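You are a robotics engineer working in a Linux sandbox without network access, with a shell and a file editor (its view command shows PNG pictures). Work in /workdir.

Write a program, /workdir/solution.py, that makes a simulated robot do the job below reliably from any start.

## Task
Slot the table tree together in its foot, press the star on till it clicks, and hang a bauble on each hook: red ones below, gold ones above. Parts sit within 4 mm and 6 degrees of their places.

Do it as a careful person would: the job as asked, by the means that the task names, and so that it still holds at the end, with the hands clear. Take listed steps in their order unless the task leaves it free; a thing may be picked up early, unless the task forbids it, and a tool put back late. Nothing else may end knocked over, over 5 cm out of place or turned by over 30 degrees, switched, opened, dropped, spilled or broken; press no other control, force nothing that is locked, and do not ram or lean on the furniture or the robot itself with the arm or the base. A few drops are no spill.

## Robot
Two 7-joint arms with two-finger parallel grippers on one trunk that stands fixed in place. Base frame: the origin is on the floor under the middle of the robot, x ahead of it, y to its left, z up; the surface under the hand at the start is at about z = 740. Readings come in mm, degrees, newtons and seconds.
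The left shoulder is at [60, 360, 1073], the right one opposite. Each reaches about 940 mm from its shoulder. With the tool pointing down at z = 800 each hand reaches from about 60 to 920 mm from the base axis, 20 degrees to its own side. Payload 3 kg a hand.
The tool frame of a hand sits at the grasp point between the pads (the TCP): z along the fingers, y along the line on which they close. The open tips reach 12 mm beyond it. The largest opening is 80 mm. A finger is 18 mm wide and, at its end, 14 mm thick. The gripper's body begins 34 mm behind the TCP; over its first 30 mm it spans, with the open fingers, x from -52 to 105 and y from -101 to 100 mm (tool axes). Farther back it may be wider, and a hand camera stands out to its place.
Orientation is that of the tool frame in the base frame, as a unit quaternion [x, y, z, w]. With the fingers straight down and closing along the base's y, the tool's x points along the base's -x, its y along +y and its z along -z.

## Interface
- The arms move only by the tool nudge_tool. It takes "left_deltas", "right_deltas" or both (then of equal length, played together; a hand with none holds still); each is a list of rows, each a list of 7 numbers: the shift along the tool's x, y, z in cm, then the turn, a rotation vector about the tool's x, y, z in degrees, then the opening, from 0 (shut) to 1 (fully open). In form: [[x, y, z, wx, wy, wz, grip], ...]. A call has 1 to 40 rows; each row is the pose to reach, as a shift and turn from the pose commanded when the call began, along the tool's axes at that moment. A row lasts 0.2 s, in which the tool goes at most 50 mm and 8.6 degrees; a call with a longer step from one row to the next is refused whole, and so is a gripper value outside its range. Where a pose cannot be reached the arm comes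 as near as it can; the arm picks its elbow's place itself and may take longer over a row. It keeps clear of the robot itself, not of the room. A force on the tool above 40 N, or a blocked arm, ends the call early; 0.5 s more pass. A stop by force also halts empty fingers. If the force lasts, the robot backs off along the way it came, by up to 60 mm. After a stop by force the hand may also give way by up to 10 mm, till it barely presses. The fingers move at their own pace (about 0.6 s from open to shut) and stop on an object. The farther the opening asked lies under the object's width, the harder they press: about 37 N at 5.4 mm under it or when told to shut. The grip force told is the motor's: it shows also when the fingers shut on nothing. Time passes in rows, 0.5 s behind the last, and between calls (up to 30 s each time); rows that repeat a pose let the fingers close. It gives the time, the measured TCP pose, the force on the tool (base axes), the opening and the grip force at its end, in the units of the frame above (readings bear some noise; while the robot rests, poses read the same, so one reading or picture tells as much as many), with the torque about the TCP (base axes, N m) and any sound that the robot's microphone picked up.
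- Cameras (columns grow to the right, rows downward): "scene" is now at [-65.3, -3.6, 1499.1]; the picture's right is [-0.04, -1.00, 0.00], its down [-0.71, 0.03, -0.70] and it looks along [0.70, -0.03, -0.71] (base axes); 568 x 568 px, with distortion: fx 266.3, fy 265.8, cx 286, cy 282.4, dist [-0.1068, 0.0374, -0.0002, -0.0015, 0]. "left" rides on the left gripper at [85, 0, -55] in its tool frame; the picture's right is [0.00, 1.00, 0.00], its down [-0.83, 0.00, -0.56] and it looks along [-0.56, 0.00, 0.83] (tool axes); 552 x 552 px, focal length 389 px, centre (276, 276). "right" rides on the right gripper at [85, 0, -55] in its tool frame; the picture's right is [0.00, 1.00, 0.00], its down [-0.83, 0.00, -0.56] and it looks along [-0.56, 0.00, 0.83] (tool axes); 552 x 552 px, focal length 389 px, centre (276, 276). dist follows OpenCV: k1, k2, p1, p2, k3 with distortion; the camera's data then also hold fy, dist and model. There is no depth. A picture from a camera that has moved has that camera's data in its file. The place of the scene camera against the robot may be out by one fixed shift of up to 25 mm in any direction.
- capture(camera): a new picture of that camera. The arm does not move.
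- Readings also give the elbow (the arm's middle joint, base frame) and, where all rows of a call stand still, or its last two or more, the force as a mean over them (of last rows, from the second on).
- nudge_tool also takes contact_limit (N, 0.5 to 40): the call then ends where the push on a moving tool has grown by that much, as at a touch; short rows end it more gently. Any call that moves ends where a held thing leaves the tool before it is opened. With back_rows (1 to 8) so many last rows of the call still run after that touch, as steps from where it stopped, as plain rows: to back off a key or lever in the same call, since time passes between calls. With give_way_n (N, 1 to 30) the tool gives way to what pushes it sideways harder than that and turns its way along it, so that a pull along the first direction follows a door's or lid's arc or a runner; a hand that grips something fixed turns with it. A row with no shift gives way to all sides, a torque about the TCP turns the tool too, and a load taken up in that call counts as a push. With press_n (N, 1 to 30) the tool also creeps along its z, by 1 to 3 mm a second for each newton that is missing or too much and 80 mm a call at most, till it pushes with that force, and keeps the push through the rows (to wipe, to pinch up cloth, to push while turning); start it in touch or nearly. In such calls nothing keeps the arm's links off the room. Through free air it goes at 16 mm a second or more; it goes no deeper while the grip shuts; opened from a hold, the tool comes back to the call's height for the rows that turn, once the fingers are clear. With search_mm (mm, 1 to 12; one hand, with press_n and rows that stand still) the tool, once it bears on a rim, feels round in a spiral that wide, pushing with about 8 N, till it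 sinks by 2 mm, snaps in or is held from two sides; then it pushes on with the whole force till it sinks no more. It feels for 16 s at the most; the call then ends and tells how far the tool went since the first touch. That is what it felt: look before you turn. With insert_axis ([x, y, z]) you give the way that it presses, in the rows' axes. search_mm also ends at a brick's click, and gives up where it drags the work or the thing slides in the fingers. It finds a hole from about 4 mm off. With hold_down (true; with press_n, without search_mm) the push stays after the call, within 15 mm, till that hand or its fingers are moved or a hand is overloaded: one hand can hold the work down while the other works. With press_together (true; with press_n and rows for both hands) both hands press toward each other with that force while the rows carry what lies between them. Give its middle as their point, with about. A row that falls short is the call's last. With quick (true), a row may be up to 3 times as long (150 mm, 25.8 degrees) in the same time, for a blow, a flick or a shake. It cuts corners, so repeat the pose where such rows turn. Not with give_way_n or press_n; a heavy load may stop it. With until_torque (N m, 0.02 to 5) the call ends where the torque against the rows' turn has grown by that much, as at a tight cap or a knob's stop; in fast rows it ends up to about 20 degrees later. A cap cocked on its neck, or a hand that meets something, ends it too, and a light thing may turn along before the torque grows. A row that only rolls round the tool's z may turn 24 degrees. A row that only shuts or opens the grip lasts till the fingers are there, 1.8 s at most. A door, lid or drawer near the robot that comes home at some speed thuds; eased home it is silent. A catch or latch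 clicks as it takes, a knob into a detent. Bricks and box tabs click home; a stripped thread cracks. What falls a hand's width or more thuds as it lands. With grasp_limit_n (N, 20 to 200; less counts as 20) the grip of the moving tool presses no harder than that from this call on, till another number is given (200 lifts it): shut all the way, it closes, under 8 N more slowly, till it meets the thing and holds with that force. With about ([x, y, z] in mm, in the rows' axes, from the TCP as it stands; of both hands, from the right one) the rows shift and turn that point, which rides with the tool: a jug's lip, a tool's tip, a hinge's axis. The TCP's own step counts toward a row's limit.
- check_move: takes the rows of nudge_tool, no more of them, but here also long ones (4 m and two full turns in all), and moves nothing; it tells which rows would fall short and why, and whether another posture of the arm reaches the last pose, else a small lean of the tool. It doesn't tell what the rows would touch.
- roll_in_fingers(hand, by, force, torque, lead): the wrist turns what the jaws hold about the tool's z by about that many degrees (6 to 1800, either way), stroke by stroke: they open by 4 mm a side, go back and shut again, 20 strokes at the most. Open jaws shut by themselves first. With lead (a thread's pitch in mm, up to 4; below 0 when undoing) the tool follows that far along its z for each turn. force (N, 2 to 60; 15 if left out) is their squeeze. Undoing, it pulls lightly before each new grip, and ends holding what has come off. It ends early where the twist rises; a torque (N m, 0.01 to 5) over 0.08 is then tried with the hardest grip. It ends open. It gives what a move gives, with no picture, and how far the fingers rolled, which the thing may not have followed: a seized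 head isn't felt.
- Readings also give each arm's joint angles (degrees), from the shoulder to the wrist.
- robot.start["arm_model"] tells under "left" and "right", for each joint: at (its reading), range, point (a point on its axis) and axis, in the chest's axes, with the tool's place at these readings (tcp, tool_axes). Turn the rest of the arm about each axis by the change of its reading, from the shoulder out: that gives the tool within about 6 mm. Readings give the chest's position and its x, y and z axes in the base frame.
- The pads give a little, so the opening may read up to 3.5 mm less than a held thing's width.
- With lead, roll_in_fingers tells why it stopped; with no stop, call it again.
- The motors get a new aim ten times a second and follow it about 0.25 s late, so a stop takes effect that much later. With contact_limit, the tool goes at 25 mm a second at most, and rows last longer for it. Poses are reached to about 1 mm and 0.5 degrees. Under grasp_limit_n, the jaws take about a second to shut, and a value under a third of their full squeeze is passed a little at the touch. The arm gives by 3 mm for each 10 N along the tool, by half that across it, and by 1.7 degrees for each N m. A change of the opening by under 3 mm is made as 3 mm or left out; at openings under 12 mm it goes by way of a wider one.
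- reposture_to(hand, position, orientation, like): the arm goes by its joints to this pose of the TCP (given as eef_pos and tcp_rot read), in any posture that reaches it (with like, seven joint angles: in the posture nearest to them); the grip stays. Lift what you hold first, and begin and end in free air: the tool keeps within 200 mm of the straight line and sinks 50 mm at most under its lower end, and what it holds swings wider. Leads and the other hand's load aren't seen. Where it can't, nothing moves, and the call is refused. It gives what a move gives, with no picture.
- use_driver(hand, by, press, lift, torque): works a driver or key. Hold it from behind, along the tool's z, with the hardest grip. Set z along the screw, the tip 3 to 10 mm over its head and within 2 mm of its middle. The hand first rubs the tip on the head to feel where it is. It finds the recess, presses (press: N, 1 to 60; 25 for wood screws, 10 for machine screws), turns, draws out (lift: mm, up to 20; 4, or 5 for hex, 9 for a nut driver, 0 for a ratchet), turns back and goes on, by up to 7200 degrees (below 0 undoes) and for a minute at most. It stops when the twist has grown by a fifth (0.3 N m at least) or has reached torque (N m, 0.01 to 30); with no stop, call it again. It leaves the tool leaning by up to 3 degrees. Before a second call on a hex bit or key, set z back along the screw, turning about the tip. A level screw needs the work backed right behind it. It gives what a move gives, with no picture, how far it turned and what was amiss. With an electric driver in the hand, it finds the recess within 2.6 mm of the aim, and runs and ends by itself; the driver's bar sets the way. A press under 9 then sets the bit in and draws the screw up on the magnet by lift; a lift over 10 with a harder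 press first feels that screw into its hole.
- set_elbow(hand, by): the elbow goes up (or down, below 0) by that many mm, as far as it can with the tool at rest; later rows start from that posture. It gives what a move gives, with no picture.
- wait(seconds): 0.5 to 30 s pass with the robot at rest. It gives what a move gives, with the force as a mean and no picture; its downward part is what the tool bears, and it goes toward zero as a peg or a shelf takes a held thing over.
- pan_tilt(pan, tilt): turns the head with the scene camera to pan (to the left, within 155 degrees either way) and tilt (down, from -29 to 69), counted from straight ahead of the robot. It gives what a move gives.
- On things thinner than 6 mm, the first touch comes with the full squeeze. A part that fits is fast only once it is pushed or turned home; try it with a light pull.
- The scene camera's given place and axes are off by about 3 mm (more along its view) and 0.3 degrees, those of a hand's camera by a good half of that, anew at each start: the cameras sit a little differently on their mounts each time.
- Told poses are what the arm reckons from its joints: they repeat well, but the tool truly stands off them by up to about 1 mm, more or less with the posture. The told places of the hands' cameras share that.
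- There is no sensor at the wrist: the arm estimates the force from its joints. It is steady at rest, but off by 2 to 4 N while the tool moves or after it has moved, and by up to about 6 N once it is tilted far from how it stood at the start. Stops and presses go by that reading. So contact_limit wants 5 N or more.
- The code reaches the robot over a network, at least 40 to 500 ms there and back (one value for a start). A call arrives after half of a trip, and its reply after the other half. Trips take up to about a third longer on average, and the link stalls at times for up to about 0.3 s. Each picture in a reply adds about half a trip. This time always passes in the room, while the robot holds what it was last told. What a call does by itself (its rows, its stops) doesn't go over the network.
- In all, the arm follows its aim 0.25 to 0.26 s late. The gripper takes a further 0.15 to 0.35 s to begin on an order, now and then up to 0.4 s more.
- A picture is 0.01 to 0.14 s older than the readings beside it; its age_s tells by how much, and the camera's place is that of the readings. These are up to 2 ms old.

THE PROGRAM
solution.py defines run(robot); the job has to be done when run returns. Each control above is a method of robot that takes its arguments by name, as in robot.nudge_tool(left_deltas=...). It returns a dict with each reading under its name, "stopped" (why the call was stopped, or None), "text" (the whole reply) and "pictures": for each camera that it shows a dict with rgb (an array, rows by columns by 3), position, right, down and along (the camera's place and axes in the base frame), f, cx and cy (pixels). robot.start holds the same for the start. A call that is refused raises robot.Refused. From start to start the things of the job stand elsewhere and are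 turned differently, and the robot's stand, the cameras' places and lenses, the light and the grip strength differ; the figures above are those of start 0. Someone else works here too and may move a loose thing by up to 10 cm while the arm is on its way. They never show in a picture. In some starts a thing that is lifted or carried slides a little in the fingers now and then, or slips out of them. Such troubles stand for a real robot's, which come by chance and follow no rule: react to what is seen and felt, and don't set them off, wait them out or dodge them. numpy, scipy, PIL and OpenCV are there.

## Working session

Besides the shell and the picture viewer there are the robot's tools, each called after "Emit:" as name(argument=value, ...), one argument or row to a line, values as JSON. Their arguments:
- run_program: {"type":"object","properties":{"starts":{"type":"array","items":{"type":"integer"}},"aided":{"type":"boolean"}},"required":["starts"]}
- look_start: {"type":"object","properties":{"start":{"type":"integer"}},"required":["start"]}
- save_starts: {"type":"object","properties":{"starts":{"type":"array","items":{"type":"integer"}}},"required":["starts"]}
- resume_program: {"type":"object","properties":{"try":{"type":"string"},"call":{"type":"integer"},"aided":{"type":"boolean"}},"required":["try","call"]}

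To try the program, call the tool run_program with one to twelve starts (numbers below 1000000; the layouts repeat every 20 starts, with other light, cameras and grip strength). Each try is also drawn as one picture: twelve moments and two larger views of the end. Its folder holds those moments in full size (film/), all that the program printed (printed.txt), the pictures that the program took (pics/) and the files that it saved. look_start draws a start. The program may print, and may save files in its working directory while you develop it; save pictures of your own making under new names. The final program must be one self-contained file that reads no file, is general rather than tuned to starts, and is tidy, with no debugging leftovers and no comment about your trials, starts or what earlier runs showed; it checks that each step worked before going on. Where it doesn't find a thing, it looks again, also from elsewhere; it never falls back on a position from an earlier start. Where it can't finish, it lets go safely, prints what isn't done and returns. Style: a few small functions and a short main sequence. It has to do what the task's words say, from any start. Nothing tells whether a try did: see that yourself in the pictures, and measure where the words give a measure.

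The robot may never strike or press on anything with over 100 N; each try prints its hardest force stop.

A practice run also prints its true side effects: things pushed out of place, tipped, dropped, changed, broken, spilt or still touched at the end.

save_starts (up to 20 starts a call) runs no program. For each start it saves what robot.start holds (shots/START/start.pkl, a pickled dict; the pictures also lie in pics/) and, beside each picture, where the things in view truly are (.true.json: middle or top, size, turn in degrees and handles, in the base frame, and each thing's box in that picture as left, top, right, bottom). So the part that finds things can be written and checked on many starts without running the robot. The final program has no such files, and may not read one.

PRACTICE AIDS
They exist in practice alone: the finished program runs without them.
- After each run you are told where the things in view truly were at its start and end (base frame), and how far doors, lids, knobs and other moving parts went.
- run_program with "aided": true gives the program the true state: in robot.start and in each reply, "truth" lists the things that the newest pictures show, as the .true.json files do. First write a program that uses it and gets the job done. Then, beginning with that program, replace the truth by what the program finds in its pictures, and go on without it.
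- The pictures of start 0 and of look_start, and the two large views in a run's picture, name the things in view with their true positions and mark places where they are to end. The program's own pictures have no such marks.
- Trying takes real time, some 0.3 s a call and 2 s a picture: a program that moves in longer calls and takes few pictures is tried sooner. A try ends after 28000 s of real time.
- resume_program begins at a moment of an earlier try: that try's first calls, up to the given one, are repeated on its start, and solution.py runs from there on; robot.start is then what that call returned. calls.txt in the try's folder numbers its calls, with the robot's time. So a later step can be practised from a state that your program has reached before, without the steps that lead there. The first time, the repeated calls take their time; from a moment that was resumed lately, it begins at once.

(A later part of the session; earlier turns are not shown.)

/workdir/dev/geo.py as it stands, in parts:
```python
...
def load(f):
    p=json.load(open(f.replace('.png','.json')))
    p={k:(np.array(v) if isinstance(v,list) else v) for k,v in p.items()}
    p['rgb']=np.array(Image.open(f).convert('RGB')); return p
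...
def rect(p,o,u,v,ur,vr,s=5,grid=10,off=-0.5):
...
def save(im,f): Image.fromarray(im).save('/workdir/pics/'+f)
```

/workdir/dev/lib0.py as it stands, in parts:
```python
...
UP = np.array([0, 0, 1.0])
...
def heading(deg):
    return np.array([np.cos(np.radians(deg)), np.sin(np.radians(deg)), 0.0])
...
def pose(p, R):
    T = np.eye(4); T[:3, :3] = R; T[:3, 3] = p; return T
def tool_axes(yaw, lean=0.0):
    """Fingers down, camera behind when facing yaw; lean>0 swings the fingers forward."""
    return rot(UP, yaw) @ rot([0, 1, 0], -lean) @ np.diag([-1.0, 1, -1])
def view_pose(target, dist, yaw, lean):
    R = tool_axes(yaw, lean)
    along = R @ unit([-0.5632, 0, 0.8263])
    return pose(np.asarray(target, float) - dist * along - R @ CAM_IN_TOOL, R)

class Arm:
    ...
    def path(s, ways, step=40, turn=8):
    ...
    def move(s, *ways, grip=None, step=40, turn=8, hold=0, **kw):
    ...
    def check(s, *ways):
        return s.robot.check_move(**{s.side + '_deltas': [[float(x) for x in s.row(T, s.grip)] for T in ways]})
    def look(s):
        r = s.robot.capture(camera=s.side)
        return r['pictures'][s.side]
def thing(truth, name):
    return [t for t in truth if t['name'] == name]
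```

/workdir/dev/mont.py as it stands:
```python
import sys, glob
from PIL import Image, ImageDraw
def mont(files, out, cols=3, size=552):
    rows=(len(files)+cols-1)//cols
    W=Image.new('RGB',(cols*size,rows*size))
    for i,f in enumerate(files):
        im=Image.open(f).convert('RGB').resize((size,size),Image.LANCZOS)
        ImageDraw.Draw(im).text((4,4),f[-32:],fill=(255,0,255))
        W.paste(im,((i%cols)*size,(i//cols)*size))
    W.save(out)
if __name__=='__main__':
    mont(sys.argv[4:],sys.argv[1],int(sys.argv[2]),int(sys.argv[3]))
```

View /workdir/pics/r.png

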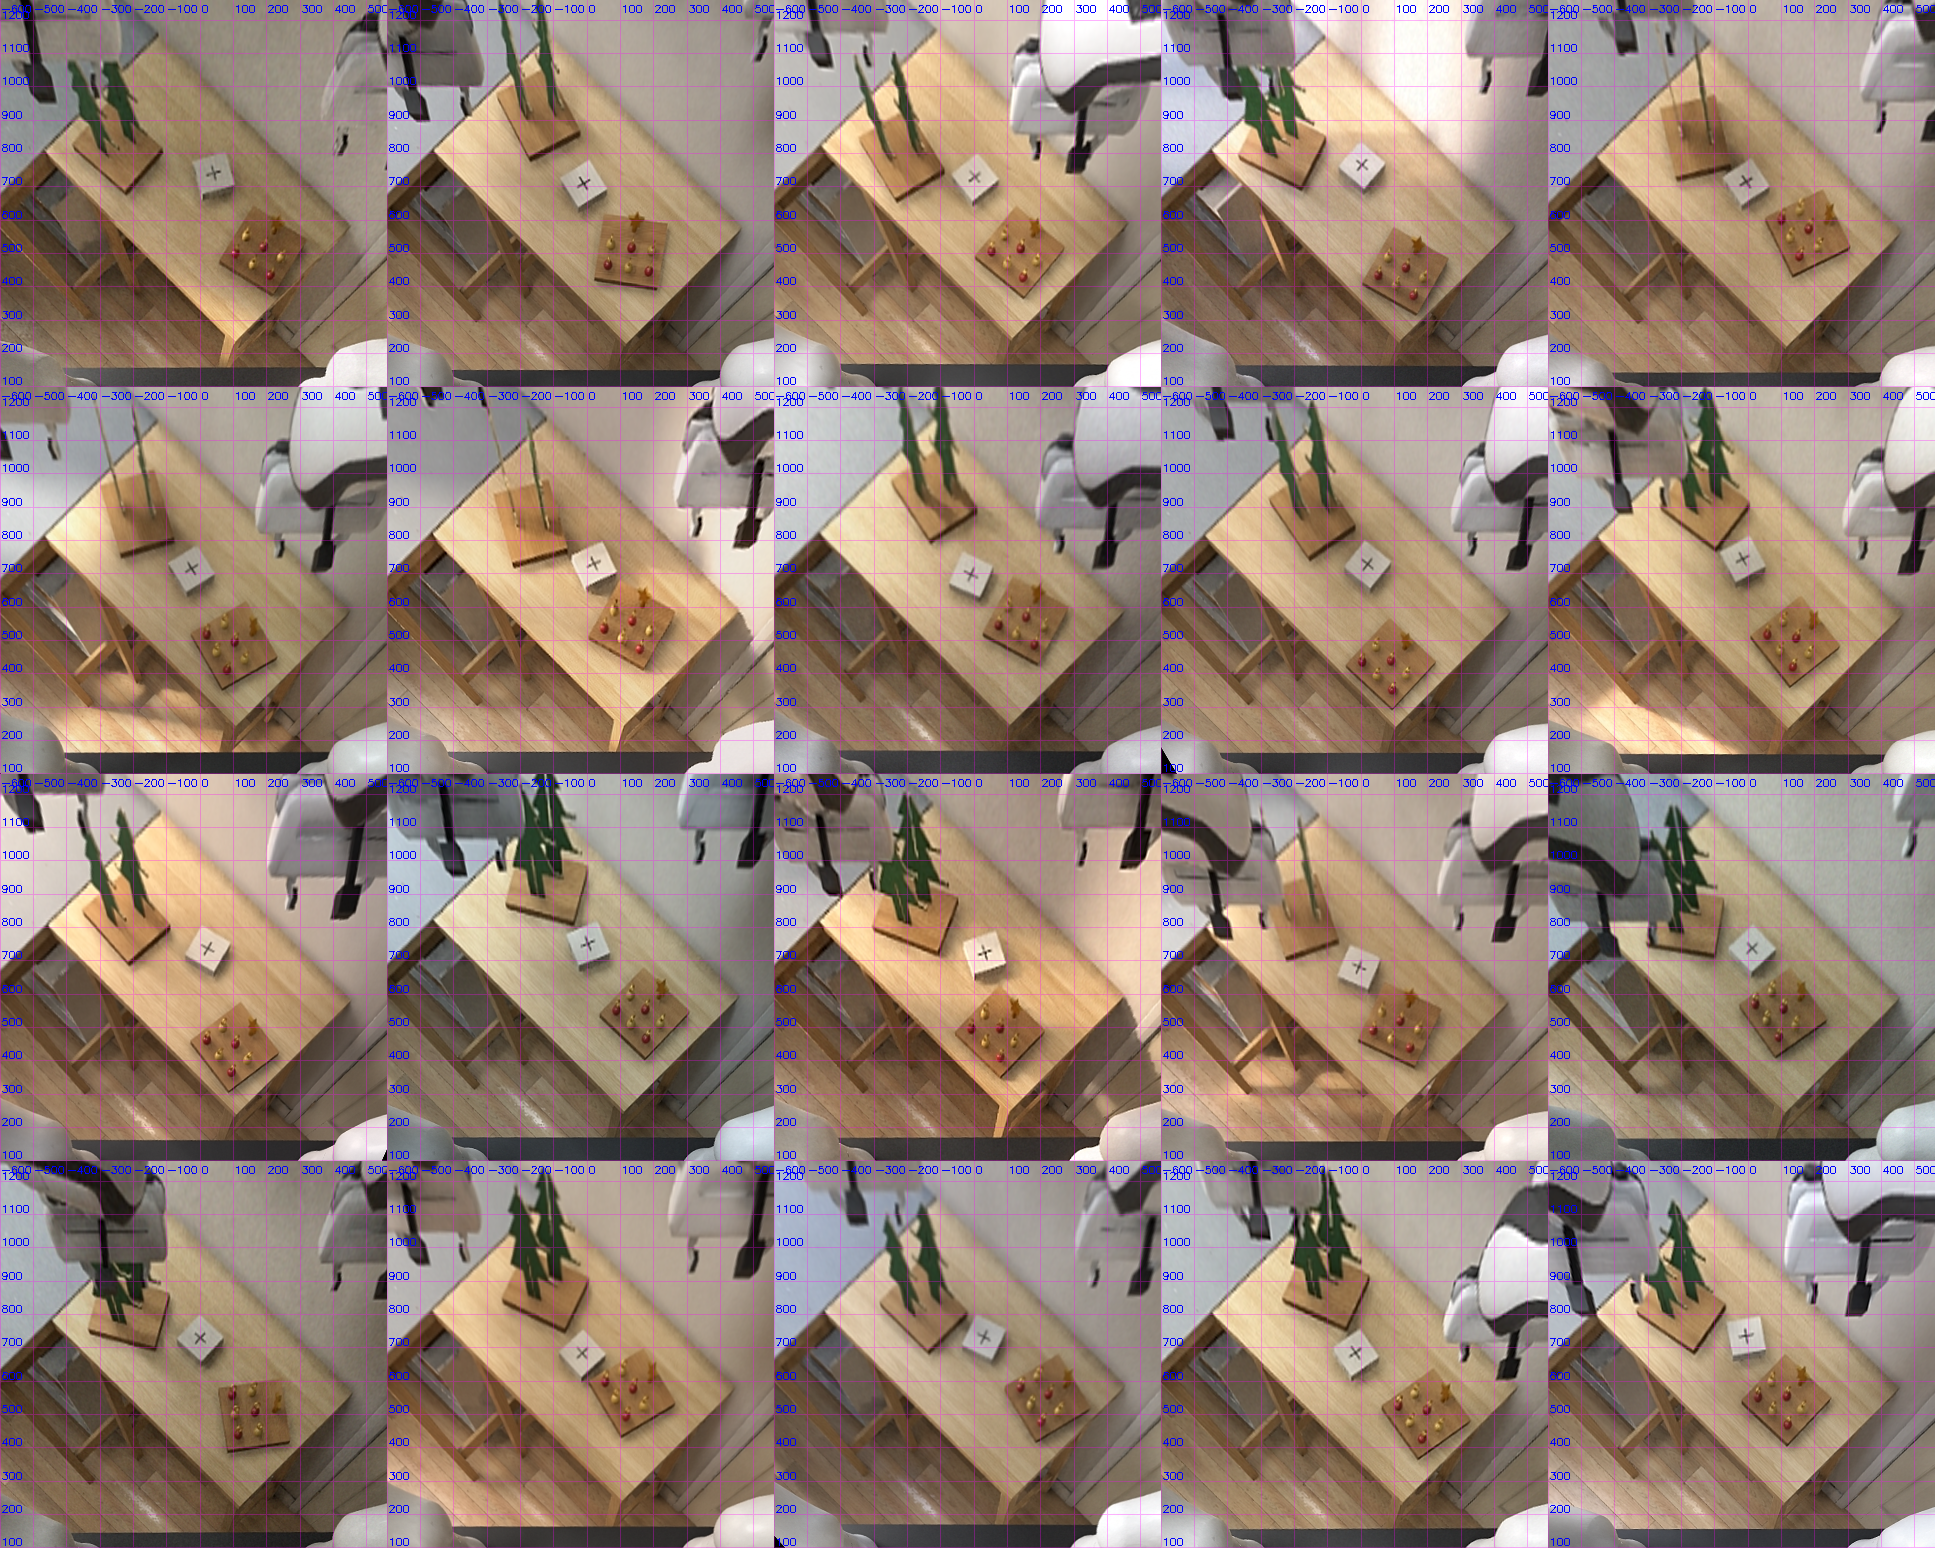

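```bash
cd /workdir; cat > dev/ex3.py <<'E'
def brief(r, side='left'):
    return f"t={r['time_s']} stop={r['stopped']} pos={r[side+'_eef_pos']} F={r[side+'_force']} w={r[side+'_gripper_width']} ff={r[side+'_finger_force']} q={r[side+'_joint angles']}"
def run(robot):
    tr = robot.start['truth']
    L, R = Arm(robot, 'left'), Arm(robot, 'right')
    rack = thing(tr, 'tree board')[0]
    u = heading(rack['yaw']); n = heading(rack['yaw'] + 90); c = np.array(rack['centre'])
    A = tool_axes(rack['yaw'] + 90, 20)
    p = c - n * 76; p[2] = 756 + 14.5
    L.move(pose(p - n * 40 + [0, 0, 120], A), grip=1); print(brief(L.move(pose(p + [0, 0, 8], A))))
    r = L.move(pose(p - [0, 0, 8], A), step=2, contact_limit=8); print(r['text'])
    print('cmd?', brief(L.move(L.cmd, hold=2)))
    T = L.cmd.copy(); T[2, 3] -= 2.5
    print(brief(L.move(T, hold=2)))
    for k in range(3):
        T = T.copy(); T[:3, 3] += heading(140) * 40
        print(brief(L.move(T, step=8)))
    T = T.copy(); T[2, 3] += 20; L.move(T)
    T = T.copy(); T[:3, 3] += UP * 230 - n * 60; L.move(T)
    L.look()
    tr = robot.capture(camera='scene')['truth']; print([(t['name'], t['centre'], t['yaw'], t['tilt']) for t in tr if 'tree' in t['name']])
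    four = thing(tr, 'four-hook tree half')[0]
    u = heading(four['yaw']); o = np.array(four['centre'][:2] + [744.])
    A = tool_axes(four['yaw'] + 180, 30)
    G = pose(o + 16 * u + 175 * UP, A)
    L.move(pose(G[:3, 3] + UP * 90, A), grip=0.4)
    print(brief(L.move(pose(G[:3, 3] - A[:, 2] * 40, A)))); print(brief(L.move(G, step=10, hold=1)))
    print(brief(L.move(G, grip=0, hold=4))); L.look()
    print(brief(L.move(pose(G[:3, 3] + UP * 30, A), step=5)))
    print(brief(L.move(pose(G[:3, 3] + UP * 30 + u * 200, A), step=15)))
    o = np.array([620, 0, 860.]); u = heading(-125); n = heading(-35)
    A = tool_axes(55, 30)
    print(brief(L.move(pose(o + 16 * u + 175 * UP, A), step=20, hold=2))); L.look()
    R.move(view_pose(o + UP * 110, 330, 10, 35), hold=2); R.look()
    R.move(view_pose(o + UP * 30, 170, 10, 45), hold=2); R.look()
    print(robot.capture(camera='scene')['truth'][:3])
E
cat dev/lib0.py dev/ex3.py > solution.py
```

```text
(no output)
```

```bash
cd /workdir; python3 - <<'E'
s=open('dev/ex3.py').read()
s=s.replace("o = np.array([620, 0, 860.]); u = heading(-125); n = heading(-35)\n    A = tool_axes(55, 30)","o = np.array([620, 130, 860.]); u = heading(-180)\n    A = tool_axes(0, 30)")
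s=s.replace("330, 10, 35","330, 90, 45").replace("170, 10, 45","170, 90, 50")
s=s.replace("G[:3, 3] + UP * 30 + u * 200","G[:3, 3] + UP * 130 + u * 200").replace("    print(brief(L.move(pose(G[:3, 3] + UP * 130","    print(brief(L.move(pose(G[:3, 3] + UP * 130, A), pose(G[:3, 3] + UP * 130")
open('dev/ex3.py','w').write(s)
E
cat dev/lib0.py dev/ex3.py > solution.py
```

```text
(no output)
```

Emit:
run_program(
  starts=[18],
  aided=true,
)

```text
start 18: the program ran to its end; ended at 37 s after 26 calls; force stops 0; side effects: none; picture: runs/005_start18/film.png
truly, at the start (base frame, mm): tree foot middle [677.0, 27.0, 750.0], turned -146.0 degrees; four-hook tree half middle [910.0, 84.0, 844.0], turned -115.0 degrees; two-hook tree half middle [846.0, 137.0, 850.0], turned -115.0 degrees; hanging bauble middle [516.0, -98.0, 776.0], turned -145.0 degrees; hanging bauble middle [502.0, -182.0, 776.0], turned -145.0 degrees; hanging bauble middle [467.0, -133.0, 776.0], turned -145.0 degrees; hanging bauble middle [551.0, -147.0, 776.0], turned -145.0 degrees; hanging bauble middle [418.0, -168.0, 776.0], turned -145.0 degrees; hanging bauble middle [453.0, -217.0, 776.0], turned -145.0 degrees; tree star middle [537.0, -231.0, 785.0], turned 125.0 degrees; bauble board middle [502.0, -182.0, 751.0], turned -145.0 degrees; tree board middle [880.0, 115.0, 748.0], turned -115.0 degrees
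truly, at the end (base frame, mm): tree foot middle [677.0, 27.0, 750.0], turned -146.0 degrees; four-hook tree half middle [908.0, 85.0, 844.0], turned -115.0 degrees; two-hook tree half middle [849.0, 136.0, 850.0], turned -115.0 degrees; hanging bauble middle [516.0, -98.0, 776.0], turned -145.0 degrees; hanging bauble middle [502.0, -182.0, 776.0], turned -145.0 degrees; hanging bauble middle [467.0, -133.0, 776.0], turned -145.0 degrees; hanging bauble middle [551.0, -147.0, 776.0], turned -145.0 degrees; hanging bauble middle [418.0, -168.0, 776.0], turned -145.0 degrees; hanging bauble middle [453.0, -217.0, 776.0], turned -145.0 degrees; tree star middle [537.0, -231.0, 785.0], turned 125.0 degrees; tree board middle [879.0, 116.0, 748.0], turned -115.0 degrees; bauble board middle [502.0, -182.0, 751.0], turned -145.0 degrees

right_joint angles: [12.5, -26.4, 5.3, 153.3, 3.0, 53.1, 15.7]
right_elbow: [-7.0, -367.0, 1393.0]
left joints allow a turn about the tool's z of: [230.0, -160.0]
chest position: [0.1, 0.1, 1073.0]
chest axes: [[1.0, 0.0, 0.0], [0.0, 1.0, 0.0], [0.0, 0.0, 1.0]]
head pan, tilt: [-8.8, 42.1]
stopped in row 8 (left hand): the force on the tool changed by as much as was asked; the commanded pose now lies on the row's line, as far along as the tool got
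cmd? t=6.1 stop=None pos=[811.8, 146.9, 771.1] F=[0.2, 0.3, 0.3] w=80.0 ff=0.1 q=[9.1, 58.7, 7.9, 80.1, -6.1, 21.9, -7.8]
t=7.3 stop=None pos=[811.6, 146.9, 771.1] F=[-1.1, 0.5, 4.7] w=80.0 ff=0.0 q=[9.1, 58.7, 7.9, 80.2, -6.1, 21.7, -7.8]
t=8.9 stop=None pos=[780.4, 172.6, 768.5] F=[-0.2, -0.1, -0.6] w=80.0 ff=0.0 q=[6.6, 53.3, 8.4, 91.6, -6.3, 15.9, -8.9]
t=10.4 stop=None pos=[750.1, 198.3, 768.9] F=[0.4, -0.5, 0.1] w=80.0 ff=0.1 q=[3.8, 48.6, 9.1, 101.4, -6.4, 11.0, -10.3]
t=12.0 stop=None pos=[719.4, 224.2, 768.8] F=[-0.3, -0.6, 0.1] w=80.0 ff=0.0 q=[0.7, 44.6, 10.0, 110.0, -6.7, 6.6, -11.9]
[('tree foot', [677.0, 27.0, 750.0], -146.0, 0), ('four-hook tree half', [908.0, 85.0, 844.0], -115.0, 0), ('two-hook tree half', [840.0, 140.0, 850.0], -115.0, 3), ('tree star', [537.0, -231.0, 785.0], 125.0, 0), ('tree board', [879.0, 116.0, 748.0], -115.0, 0)]
t=18.7 stop=None pos=[835.9, 92.8, 956.3] F=[1.3, 1.0, -0.6] w=32.5 ff=0.1 q=[26.2, 58.1, -3.8, 49.3, -26.0, 66.4, 79.8]
t=20.5 stop=None pos=[847.5, 104.9, 932.4] F=[-1.0, -1.0, 14.9] w=32.5 ff=0.0 q=[25.3, 62.3, -4.4, 45.6, -25.9, 65.6, 79.0]
t=22.4 stop=None pos=[848.9, 104.6, 930.3] F=[-0.4, -0.9, 12.6] w=0.0 ff=24.0 q=[25.2, 62.1, -4.4, 46.3, -26.0, 64.5, 79.2]
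t=24.3 stop=None pos=[849.0, 107.3, 951.2] F=[1.8, 2.0, -0.6] w=0.0 ff=24.1 q=[24.9, 61.0, -4.2, 45.2, -25.3, 66.7, 77.8]
t=26.2 stop=None pos=[850.8, 108.2, 1022.7] F=[1.7, 1.1, -1.7] w=0.0 ff=24.3 q=[25.2, 68.0, -6.6, 22.8, -20.9, 80.8, 70.9]
t=30.8 stop=None pos=[726.4, 403.7, 1011.0] F=[0.2, 0.2, 1.1] w=0.0 ff=24.5 q=[-30.8, 16.6, 27.3, 117.1, 12.3, 23.4, -35.1]
[{'name': 'tree foot', 'centre': [677.0, 27.0, 750.0], 'size': [100.0, 100.0, 21.0], 'yaw': -146.0, 'tilt': 0, 'foot_top_z': [740.0, 761.0]}, {'name': 'four-hook tree half', 'centre': [908.0, 85.0, 844.0], 'size': [167.0, 5.0, 200.0], 'yaw': -115.0, 'tilt': 0, 'foot_top_z': [744.0, 944.0]}, {'name': 'two-hook tree half', 'centre': [849.0, 136.0, 850.0], 'size': [146.0, 5.0, 212.0], 'yaw': -115.0, 'tilt': 3, 'foot_top_z': [744.0, 956.0]}]
```

```bash
cd /workdir; cat > dev/ex4.py <<'E'
def brief(r, side='left'):
    return f"t={r['time_s']} stop={r['stopped']} pos={r[side+'_eef_pos']} F={r[side+'_force']} w={r[side+'_gripper_width']}"
def state(robot):
    tr = robot.capture(camera='scene')['truth']; print([(t['name'], t['centre'], t['yaw'], t['tilt']) for t in tr if 'tree' in t['name'] and 'star' not in t['name']])
    return tr
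def run(robot):
    tr = robot.start['truth']
    L, R = Arm(robot, 'left'), Arm(robot, 'right')
    for lean, depth, g in ((20, 5, 1), (12, 6, 1), (20, 5, 0)):
        rack = thing(tr, 'tree board')[0]
        u = heading(rack['yaw']); n = heading(rack['yaw'] + 90); c = np.array(rack['centre'])
        A = tool_axes(rack['yaw'] + 90, lean)
        p = c - n * (66 if lean == 20 else 72); p[2] = 756 + 14.5
        print(L.check(pose(p, A))['text'])
        L.move(pose(p - n * 40 + [0, 0, 120], A), grip=g); print(brief(L.move(pose(p + [0, 0, 6], A))))
        r = L.move(pose(p - [0, 0, 8], A), step=1, contact_limit=6); print(brief(r))
        T = L.cmd.copy(); T[2, 3] -= depth
        print(brief(L.move(T, hold=2)))
        for k in range(3):
            T = T.copy(); T[:3, 3] += heading(140) * 8
            print(brief(L.move(T, step=4)))
        T = T.copy(); T[2, 3] += 20; L.move(T)
        T = T.copy(); T[:3, 3] += UP * 230 - n * 160; L.move(T)
        tr = state(robot)
E
cat dev/lib0.py dev/ex4.py > solution.py
```

```text
(no output)
```

Emit:
run_program(
  starts=[18],
  aided=true,
)

```text
start 18: the program ran to its end; ended at 42 s after 33 calls; force stops 0; side effects: none; picture: runs/006_start18/film.png
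truly, at the start (base frame, mm): tree foot middle [677.0, 27.0, 750.0], turned -146.0 degrees; four-hook tree half middle [910.0, 84.0, 844.0], turned -115.0 degrees; two-hook tree half middle [846.0, 137.0, 850.0], turned -115.0 degrees; hanging bauble middle [516.0, -98.0, 776.0], turned -145.0 degrees; hanging bauble middle [502.0, -182.0, 776.0], turned -145.0 degrees; hanging bauble middle [467.0, -133.0, 776.0], turned -145.0 degrees; hanging bauble middle [551.0, -147.0, 776.0], turned -145.0 degrees; hanging bauble middle [418.0, -168.0, 776.0], turned -145.0 degrees; hanging bauble middle [453.0, -217.0, 776.0], turned -145.0 degrees; tree star middle [537.0, -231.0, 785.0], turned 125.0 degrees; bauble board middle [502.0, -182.0, 751.0], turned -145.0 degrees; tree board middle [880.0, 115.0, 748.0], turned -115.0 degrees
truly, at the end (base frame, mm): tree foot middle [677.0, 27.0, 750.0], turned -146.0 degrees; four-hook tree half middle [927.0, 76.0, 844.0], turned -115.0 degrees; two-hook tree half middle [860.0, 132.0, 850.0], turned -115.0 degrees; hanging bauble middle [516.0, -98.0, 776.0], turned -145.0 degrees; hanging bauble middle [502.0, -182.0, 776.0], turned -145.0 degrees; hanging bauble middle [467.0, -133.0, 776.0], turned -145.0 degrees; hanging bauble middle [551.0, -147.0, 776.0], turned -145.0 degrees; hanging bauble middle [418.0, -168.0, 776.0], turned -145.0 degrees; hanging bauble middle [453.0, -217.0, 776.0], turned -145.0 degrees; tree star middle [537.0, -231.0, 785.0], turned 125.0 degrees; bauble board middle [502.0, -182.0, 751.0], turned -145.0 degrees; tree board middle [894.0, 110.0, 748.0], turned -115.0 degrees
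every row is in reach
t=3.0 stop=None pos=[819.6, 142.8, 776.4] F=[-1.9, 1.0, 0.6] w=80.0
t=5.7 stop=stopped in row 11 (left hand): the force on the tool changed by as much as was asked; the commanded pose now lies on the row's line, as far along as the tool got pos=[819.9, 142.9, 771.0] F=[-1.9, 0.9, 1.0] w=80.0
t=6.9 stop=None pos=[821.0, 142.7, 770.9] F=[-4.4, 1.5, 8.1] w=80.0
t=7.9 stop=None pos=[816.1, 146.3, 771.0] F=[1.9, -2.9, 6.7] w=80.0
t=8.8 stop=None pos=[809.9, 152.9, 770.9] F=[-0.2, -1.0, 5.9] w=80.0
t=9.8 stop=None pos=[802.7, 158.0, 767.6] F=[0.3, -1.5, 3.2] w=80.0
[('tree foot', [677.0, 27.0, 750.0], -146.0, 0), ('four-hook tree half', [912.0, 83.0, 844.0], -115.0, 0), ('two-hook tree half', [853.0, 134.0, 850.0], -115.0, 3), ('tree board', [882.0, 115.0, 748.0], -115.0, 0)]
every row is in reach
t=17.5 stop=None pos=[817.4, 146.4, 776.8] F=[-1.9, 0.9, 0.8] w=80.0
t=20.4 stop=stopped in row 12 (left hand): the force on the tool changed by as much as was asked; the commanded pose now lies on the row's line, as far along as the tool got pos=[817.3, 146.4, 769.8] F=[-0.4, 0.1, 0.5] w=80.0
t=21.6 stop=None pos=[817.5, 146.3, 769.8] F=[-5.4, 1.3, 10.5] w=80.0
t=22.6 stop=None pos=[813.1, 150.1, 768.6] F=[0.5, -1.6, 9.3] w=80.0
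t=23.6 stop=None pos=[806.3, 155.7, 767.1] F=[1.5, -1.4, 5.5] w=80.0
t=25.3 stop=None pos=[798.9, 160.9, 762.6] F=[-0.7, -0.1, 0.0] w=80.0
[('tree foot', [677.0, 27.0, 750.0], -146.0, 0), ('four-hook tree half', [918.0, 81.0, 844.0], -115.0, 0), ('two-hook tree half', [859.0, 132.0, 850.0], -115.0, 3), ('tree board', [889.0, 112.0, 748.0], -115.0, 0)]
every row is in reach
t=32.4 stop=None pos=[829.0, 140.0, 775.7] F=[-0.8, 0.4, 1.0] w=0.0
t=35.2 stop=stopped in row 11 (left hand): the force on the tool changed by as much as was asked; the commanded pose now lies on the row's line, as far along as the tool got pos=[828.7, 139.6, 771.2] F=[-0.8, 0.1, 0.9] w=0.0
t=36.3 stop=None pos=[830.4, 139.2, 771.0] F=[-1.3, 0.7, 6.8] w=0.0
t=37.3 stop=None pos=[824.8, 142.6, 771.0] F=[2.2, -3.0, 7.5] w=0.0
t=38.3 stop=None pos=[818.2, 147.4, 769.6] F=[0.2, -1.7, 4.3] w=0.0
t=39.4 stop=None pos=[810.9, 154.8, 766.1] F=[0.4, 0.1, 1.5] w=0.0
[('tree foot', [677.0, 27.0, 750.0], -146.0, 0), ('four-hook tree half', [927.0, 76.0, 844.0], -115.0, 3), ('two-hook tree half', [860.0, 132.0, 850.0], -115.0, 0), ('tree board', [894.0, 110.0, 748.0], -115.0, 0)]
```

```bash
cd /workdir; cat $(ls -d runs/* | tail -1)/printed.txt
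```

```text
every row is in reach
t=3.0 stop=None pos=[819.6, 142.8, 776.4] F=[-1.9, 1.0, 0.6] w=80.0
t=5.7 stop=stopped in row 11 (left hand): the force on the tool changed by as much as was asked; the commanded pose now lies on the row's line, as far along as the tool got pos=[819.9, 142.9, 771.0] F=[-1.9, 0.9, 1.0] w=80.0
t=6.9 stop=None pos=[821.0, 142.7, 770.9] F=[-4.4, 1.5, 8.1] w=80.0
t=7.9 stop=None pos=[816.1, 146.3, 771.0] F=[1.9, -2.9, 6.7] w=80.0
t=8.8 stop=None pos=[809.9, 152.9, 770.9] F=[-0.2, -1.0, 5.9] w=80.0
t=9.8 stop=None pos=[802.7, 158.0, 767.6] F=[0.3, -1.5, 3.2] w=80.0
[('tree foot', [677.0, 27.0, 750.0], -146.0, 0), ('four-hook tree half', [912.0, 83.0, 844.0], -115.0, 0), ('two-hook tree half', [853.0, 134.0, 850.0], -115.0, 3), ('tree board', [882.0, 115.0, 748.0], -115.0, 0)]
every row is in reach
t=17.5 stop=None pos=[817.4, 146.4, 776.8] F=[-1.9, 0.9, 0.8] w=80.0
t=20.4 stop=stopped in row 12 (left hand): the force on the tool changed by as much as was asked; the commanded pose now lies on the row's line, as far along as the tool got pos=[817.3, 146.4, 769.8] F=[-0.4, 0.1, 0.5] w=80.0
t=21.6 stop=None pos=[817.5, 146.3, 769.8] F=[-5.4, 1.3, 10.5] w=80.0
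t=22.6 stop=None pos=[813.1, 150.1, 768.6] F=[0.5, -1.6, 9.3] w=80.0
t=23.6 stop=None pos=[806.3, 155.7, 767.1] F=[1.5, -1.4, 5.5] w=80.0
t=25.3 stop=None pos=[798.9, 160.9, 762.6] F=[-0.7, -0.1, 0.0] w=80.0
[('tree foot', [677.0, 27.0, 750.0], -146.0, 0), ('four-hook tree half', [918.0, 81.0, 844.0], -115.0, 0), ('two-hook tree half', [859.0, 132.0, 850.0], -115.0, 3), ('tree board', [889.0, 112.0, 748.0], -115.0, 0)]
every row is in reach
t=32.4 stop=None pos=[829.0, 140.0, 775.7] F=[-0.8, 0.4, 1.0] w=0.0
t=35.2 stop=stopped in row 11 (left hand): the force on the tool changed by as much as was asked; the commanded pose now lies on the row's line, as far along as the tool got pos=[828.7, 139.6, 771.2] F=[-0.8, 0.1, 0.9] w=0.0
t=36.3 stop=None pos=[830.4, 139.2, 771.0] F=[-1.3, 0.7, 6.8] w=0.0
t=37.3 stop=None pos=[824.8, 142.6, 771.0] F=[2.2, -3.0, 7.5] w=0.0
t=38.3 stop=None pos=[818.2, 147.4, 769.6] F=[0.2, -1.7, 4.3] w=0.0
t=39.4 stop=None pos=[810.9, 154.8, 766.1] F=[0.4, 0.1, 1.5] w=0.0
[('tree foot', [677.0, 27.0, 750.0], -146.0, 0), ('four-hook tree half', [927.0, 76.0, 844.0], -115.0, 3), ('two-hook tree half', [860.0, 132.0, 850.0], -115.0, 0), ('tree board', [894.0, 110.0, 748.0], -115.0, 0)]
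```

```bash
cd /workdir; cat > dev/ex5.py <<'E'
def brief(r, side='left'):
    return f"t={r['time_s']} stop={r['stopped']} pos={r[side+'_eef_pos']} F={r[side+'_force']} w={r[side+'_gripper_width']} ff={r[side+'_finger_force']} q={r[side+'_joint angles']}"
def run(robot):
    tr = robot.start['truth']
    L, R = Arm(robot, 'left'), Arm(robot, 'right')
    R.move(pose([450, -300, 1050], tool_axes(0)))
    for name, off in (('four-hook tree half', 0), ('two-hook tree half', -10.75)):
        t = thing(tr, name)[0]
        u = heading(t['yaw']); o = np.array(t['centre'][:2] + [744.]) + off * u
        A = tool_axes(t['yaw'] + 180, 30)
        G = pose(o + 17 * u + 176 * UP, A)
        L.move(pose(G[:3, 3] + UP * 90, A), grip=0.4)
        print(brief(L.move(pose(G[:3, 3] - A[:, 2] * 40, A)))); print(brief(L.move(G, step=10, hold=1)))
        print(brief(L.move(G, grip=0, hold=4))); L.look()
        print(brief(L.move(pose(G[:3, 3] + UP * 30, A), step=5)))
        L.move(pose(G[:3, 3] + UP * 30 + u * 200, A), step=15)
        o2 = np.array([620, 130, 860.]); u2 = heading(-180)
        print(brief(L.move(pose(o2 + 17 * u2 + 176 * UP, tool_axes(0, 30)), step=20, hold=2)))
        R.move(view_pose(o2 + UP * 100, 300, 90, 50), hold=2); R.look()
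        R.move(view_pose(o2 + UP * 20, 150, 90, 56), hold=2); R.look()
        R.move(view_pose(o2 + UP * 10, 150, 55, 56), hold=2); R.look()
        R.move(pose([450, -300, 1050], tool_axes(0)))
        L.move(pose(G[:3, 3] + UP * 30 + u * 200, A), step=20)
        L.move(pose(G[:3, 3] + UP * 20, A), step=15)
        print(brief(L.move(G, step=2, contact_limit=8)))
        L.move(L.cmd, grip=0.4, hold=3)
        L.move(pose(G[:3, 3] + UP * 90, A))
E
cat dev/lib0.py dev/ex5.py > solution.py
```

```text
(no output)
```

Emit:
run_program(
  starts=[2],
  aided=true,
)

```text
start 2: the program ran to its end; ended at 72 s after 41 calls; force stops 0; side effects: none; picture: runs/007_start2/film.png
truly, at the start (base frame, mm): tree foot middle [706.0, 0.0, 750.0], turned -141.0 degrees; four-hook tree half middle [789.0, 175.0, 844.0], turned -149.0 degrees; two-hook tree half middle [766.0, 255.0, 850.0], turned -149.0 degrees; hanging bauble middle [485.0, -49.0, 776.0], turned -129.0 degrees; hanging bauble middle [493.0, -134.0, 776.0], turned -129.0 degrees; hanging bauble middle [447.0, -96.0, 776.0], turned -129.0 degrees; hanging bauble middle [531.0, -87.0, 776.0], turned -129.0 degrees; hanging bauble middle [408.0, -142.0, 776.0], turned -129.0 degrees; hanging bauble middle [455.0, -180.0, 776.0], turned -129.0 degrees; tree star middle [539.0, -172.0, 785.0], turned 141.0 degrees; bauble board middle [493.0, -134.0, 751.0], turned -129.0 degrees; tree board middle [782.0, 218.0, 748.0], turned -149.0 degrees
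truly, at the end (base frame, mm): tree foot middle [706.0, 0.0, 750.0], turned -141.0 degrees; four-hook tree half middle [845.0, 84.0, 752.0], turned -149.0 degrees; two-hook tree half middle [767.0, 255.0, 850.0], turned -149.0 degrees; hanging bauble middle [485.0, -49.0, 776.0], turned -129.0 degrees; hanging bauble middle [493.0, -134.0, 776.0], turned -129.0 degrees; hanging bauble middle [447.0, -96.0, 776.0], turned -129.0 degrees; hanging bauble middle [531.0, -87.0, 776.0], turned -129.0 degrees; hanging bauble middle [408.0, -142.0, 776.0], turned -129.0 degrees; hanging bauble middle [455.0, -180.0, 776.0], turned -129.0 degrees; tree star middle [539.0, -172.0, 785.0], turned 141.0 degrees; tree board middle [782.0, 218.0, 748.0], turned -149.0 degrees; bauble board middle [493.0, -134.0, 751.0], turned -129.0 degrees
t=4.1 stop=None pos=[756.5, 155.6, 954.1] F=[0.6, 1.2, -0.5] w=32.0 ff=0.0 q=[25.4, 30.8, -7.3, 98.8, -34.1, 35.5, 76.1]
t=5.8 stop=None pos=[774.2, 166.3, 919.6] F=[1.3, 1.0, -1.4] w=32.0 ff=0.0 q=[24.1, 36.2, -7.8, 95.6, -34.0, 32.9, 75.8]
t=8.0 stop=None pos=[774.2, 166.3, 919.6] F=[1.4, 0.8, -1.2] w=5.0 ff=37.6 q=[24.1, 36.1, -7.8, 95.6, -34.0, 32.9, 75.8]
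t=9.8 stop=None pos=[774.2, 166.0, 949.5] F=[1.7, 0.0, -2.0] w=5.0 ff=38.2 q=[23.9, 33.4, -7.1, 95.5, -32.8, 35.6, 73.8]
t=15.3 stop=None pos=[602.3, 129.9, 1035.4] F=[2.0, 0.9, -0.6] w=5.0 ff=38.1 q=[29.8, 0.5, -7.0, 132.5, -31.7, 21.9, 50.0]
t=35.4 stop=stopped in row 7 (left hand): the force on the tool changed by as much as was asked; the commanded pose now lies on the row's line, as far along as the tool got pos=[774.1, 167.0, 931.6] F=[0.6, 1.2, -0.4] w=5.0 ff=37.9 q=[23.7, 35.0, -7.1, 95.4, -34.1, 34.6, 75.4]
t=40.3 stop=None pos=[742.8, 241.7, 954.1] F=[0.9, 1.6, -0.6] w=32.0 ff=0.1 q=[20.2, 25.1, -9.6, 108.9, -35.8, 28.1, 72.6]
t=42.1 stop=None pos=[760.0, 252.5, 919.6] F=[1.9, 2.2, 0.2] w=32.0 ff=0.1 q=[19.1, 30.8, -10.2, 105.7, -35.7, 25.2, 72.6]
t=44.0 stop=None pos=[760.0, 252.4, 919.6] F=[1.8, 2.1, 0.0] w=5.0 ff=38.0 q=[19.1, 30.8, -10.2, 105.7, -35.8, 25.2, 72.6]
t=45.9 stop=None pos=[759.7, 251.7, 949.3] F=[1.2, 1.5, -1.6] w=5.0 ff=37.8 q=[18.6, 27.7, -9.2, 105.7, -34.2, 28.0, 70.2]
t=51.2 stop=None pos=[602.2, 130.4, 1035.7] F=[1.5, 0.6, -1.8] w=5.0 ff=37.8 q=[30.0, 0.4, -7.3, 132.7, -31.7, 21.5, 50.4]
t=68.9 stop=stopped in row 7 (left hand): the force on the tool changed by as much as was asked; the commanded pose now lies on the row's line, as far along as the tool got pos=[760.5, 252.0, 931.1] F=[1.0, 1.3, -0.8] w=5.0 ff=37.6 q=[18.0, 29.5, -8.9, 105.6, -35.3, 26.3, 71.6]
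```

```bash
cd /workdir; D=$(ls -d runs/* | tail -1); python3 dev/mont.py pics/m.png 4 500 $(ls $D/pics/*.png | grep -v 000_ | head -8); ls $D/pics/*.png
```

```text
runs/007_start2/pics/000_left.png
runs/007_start2/pics/000_right.png
runs/007_start2/pics/000_scene.png
runs/007_start2/pics/007_left.png
runs/007_start2/pics/014_right.png
runs/007_start2/pics/016_right.png
runs/007_start2/pics/019_right.png
runs/007_start2/pics/032_left.png
runs/007_start2/pics/039_right.png
runs/007_start2/pics/042_right.png
runs/007_start2/pics/044_right.png
```

View /workdir/pics/m.png

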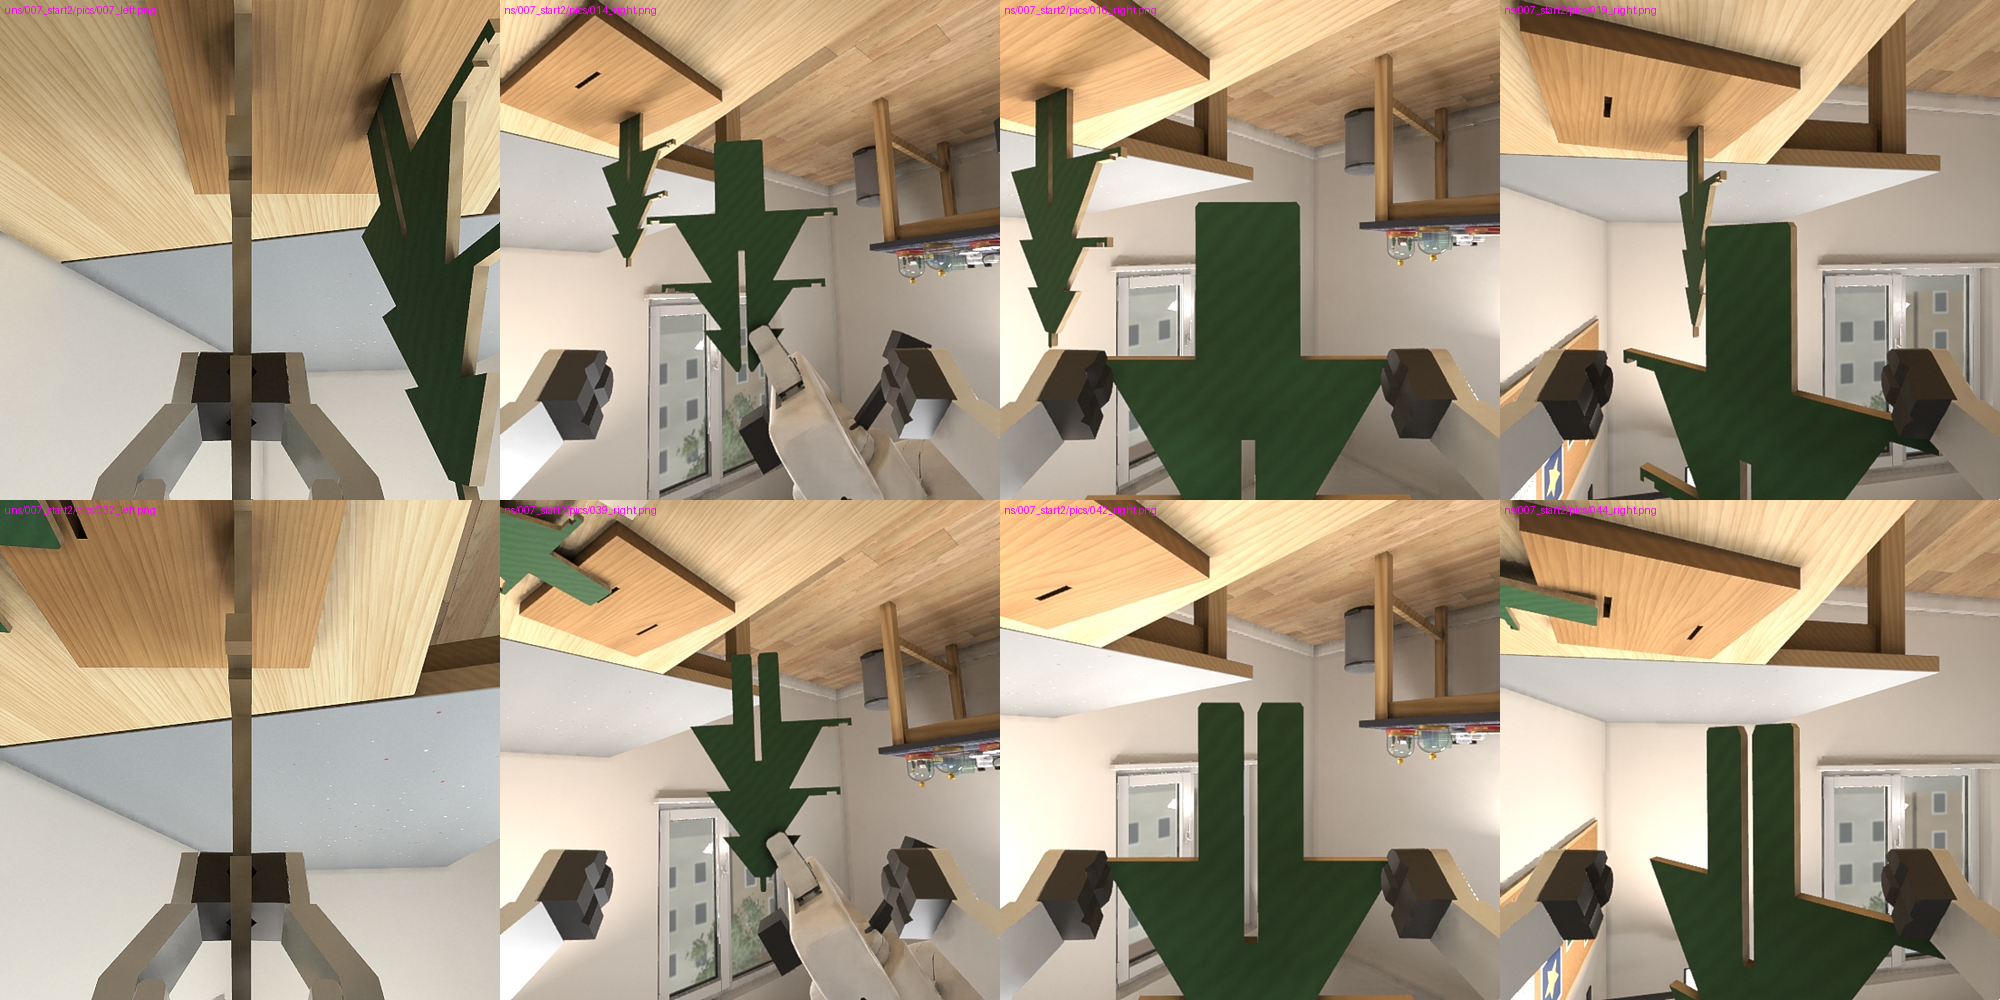

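```bash
cd /workdir; python3 - <<'E'
import sys; sys.path.insert(0,'/workdir/dev')
from geo import *
P='/workdir/runs/007_start2/pics/'
o=np.array([619.3,127.5,859.5]); u=heading(180)
a=rect(load(P+'014_right.png'),o,u,UP,(-90,90),(-5,215),s=4.5)
b=rect(load(P+'016_right.png'),o,u,UP,(-28,28),(-5,115),s=8.25,grid=5)
c=rect(load(P+'042_right.png'),o,u,UP,(-28,28),(-5,115),s=8.25,grid=5)
h=min(x.shape[0] for x in (a,b,c))
save(np.hstack([x[:h] for x in (a,b,c)]),'r.png')
E
```

```text
(no output)
```

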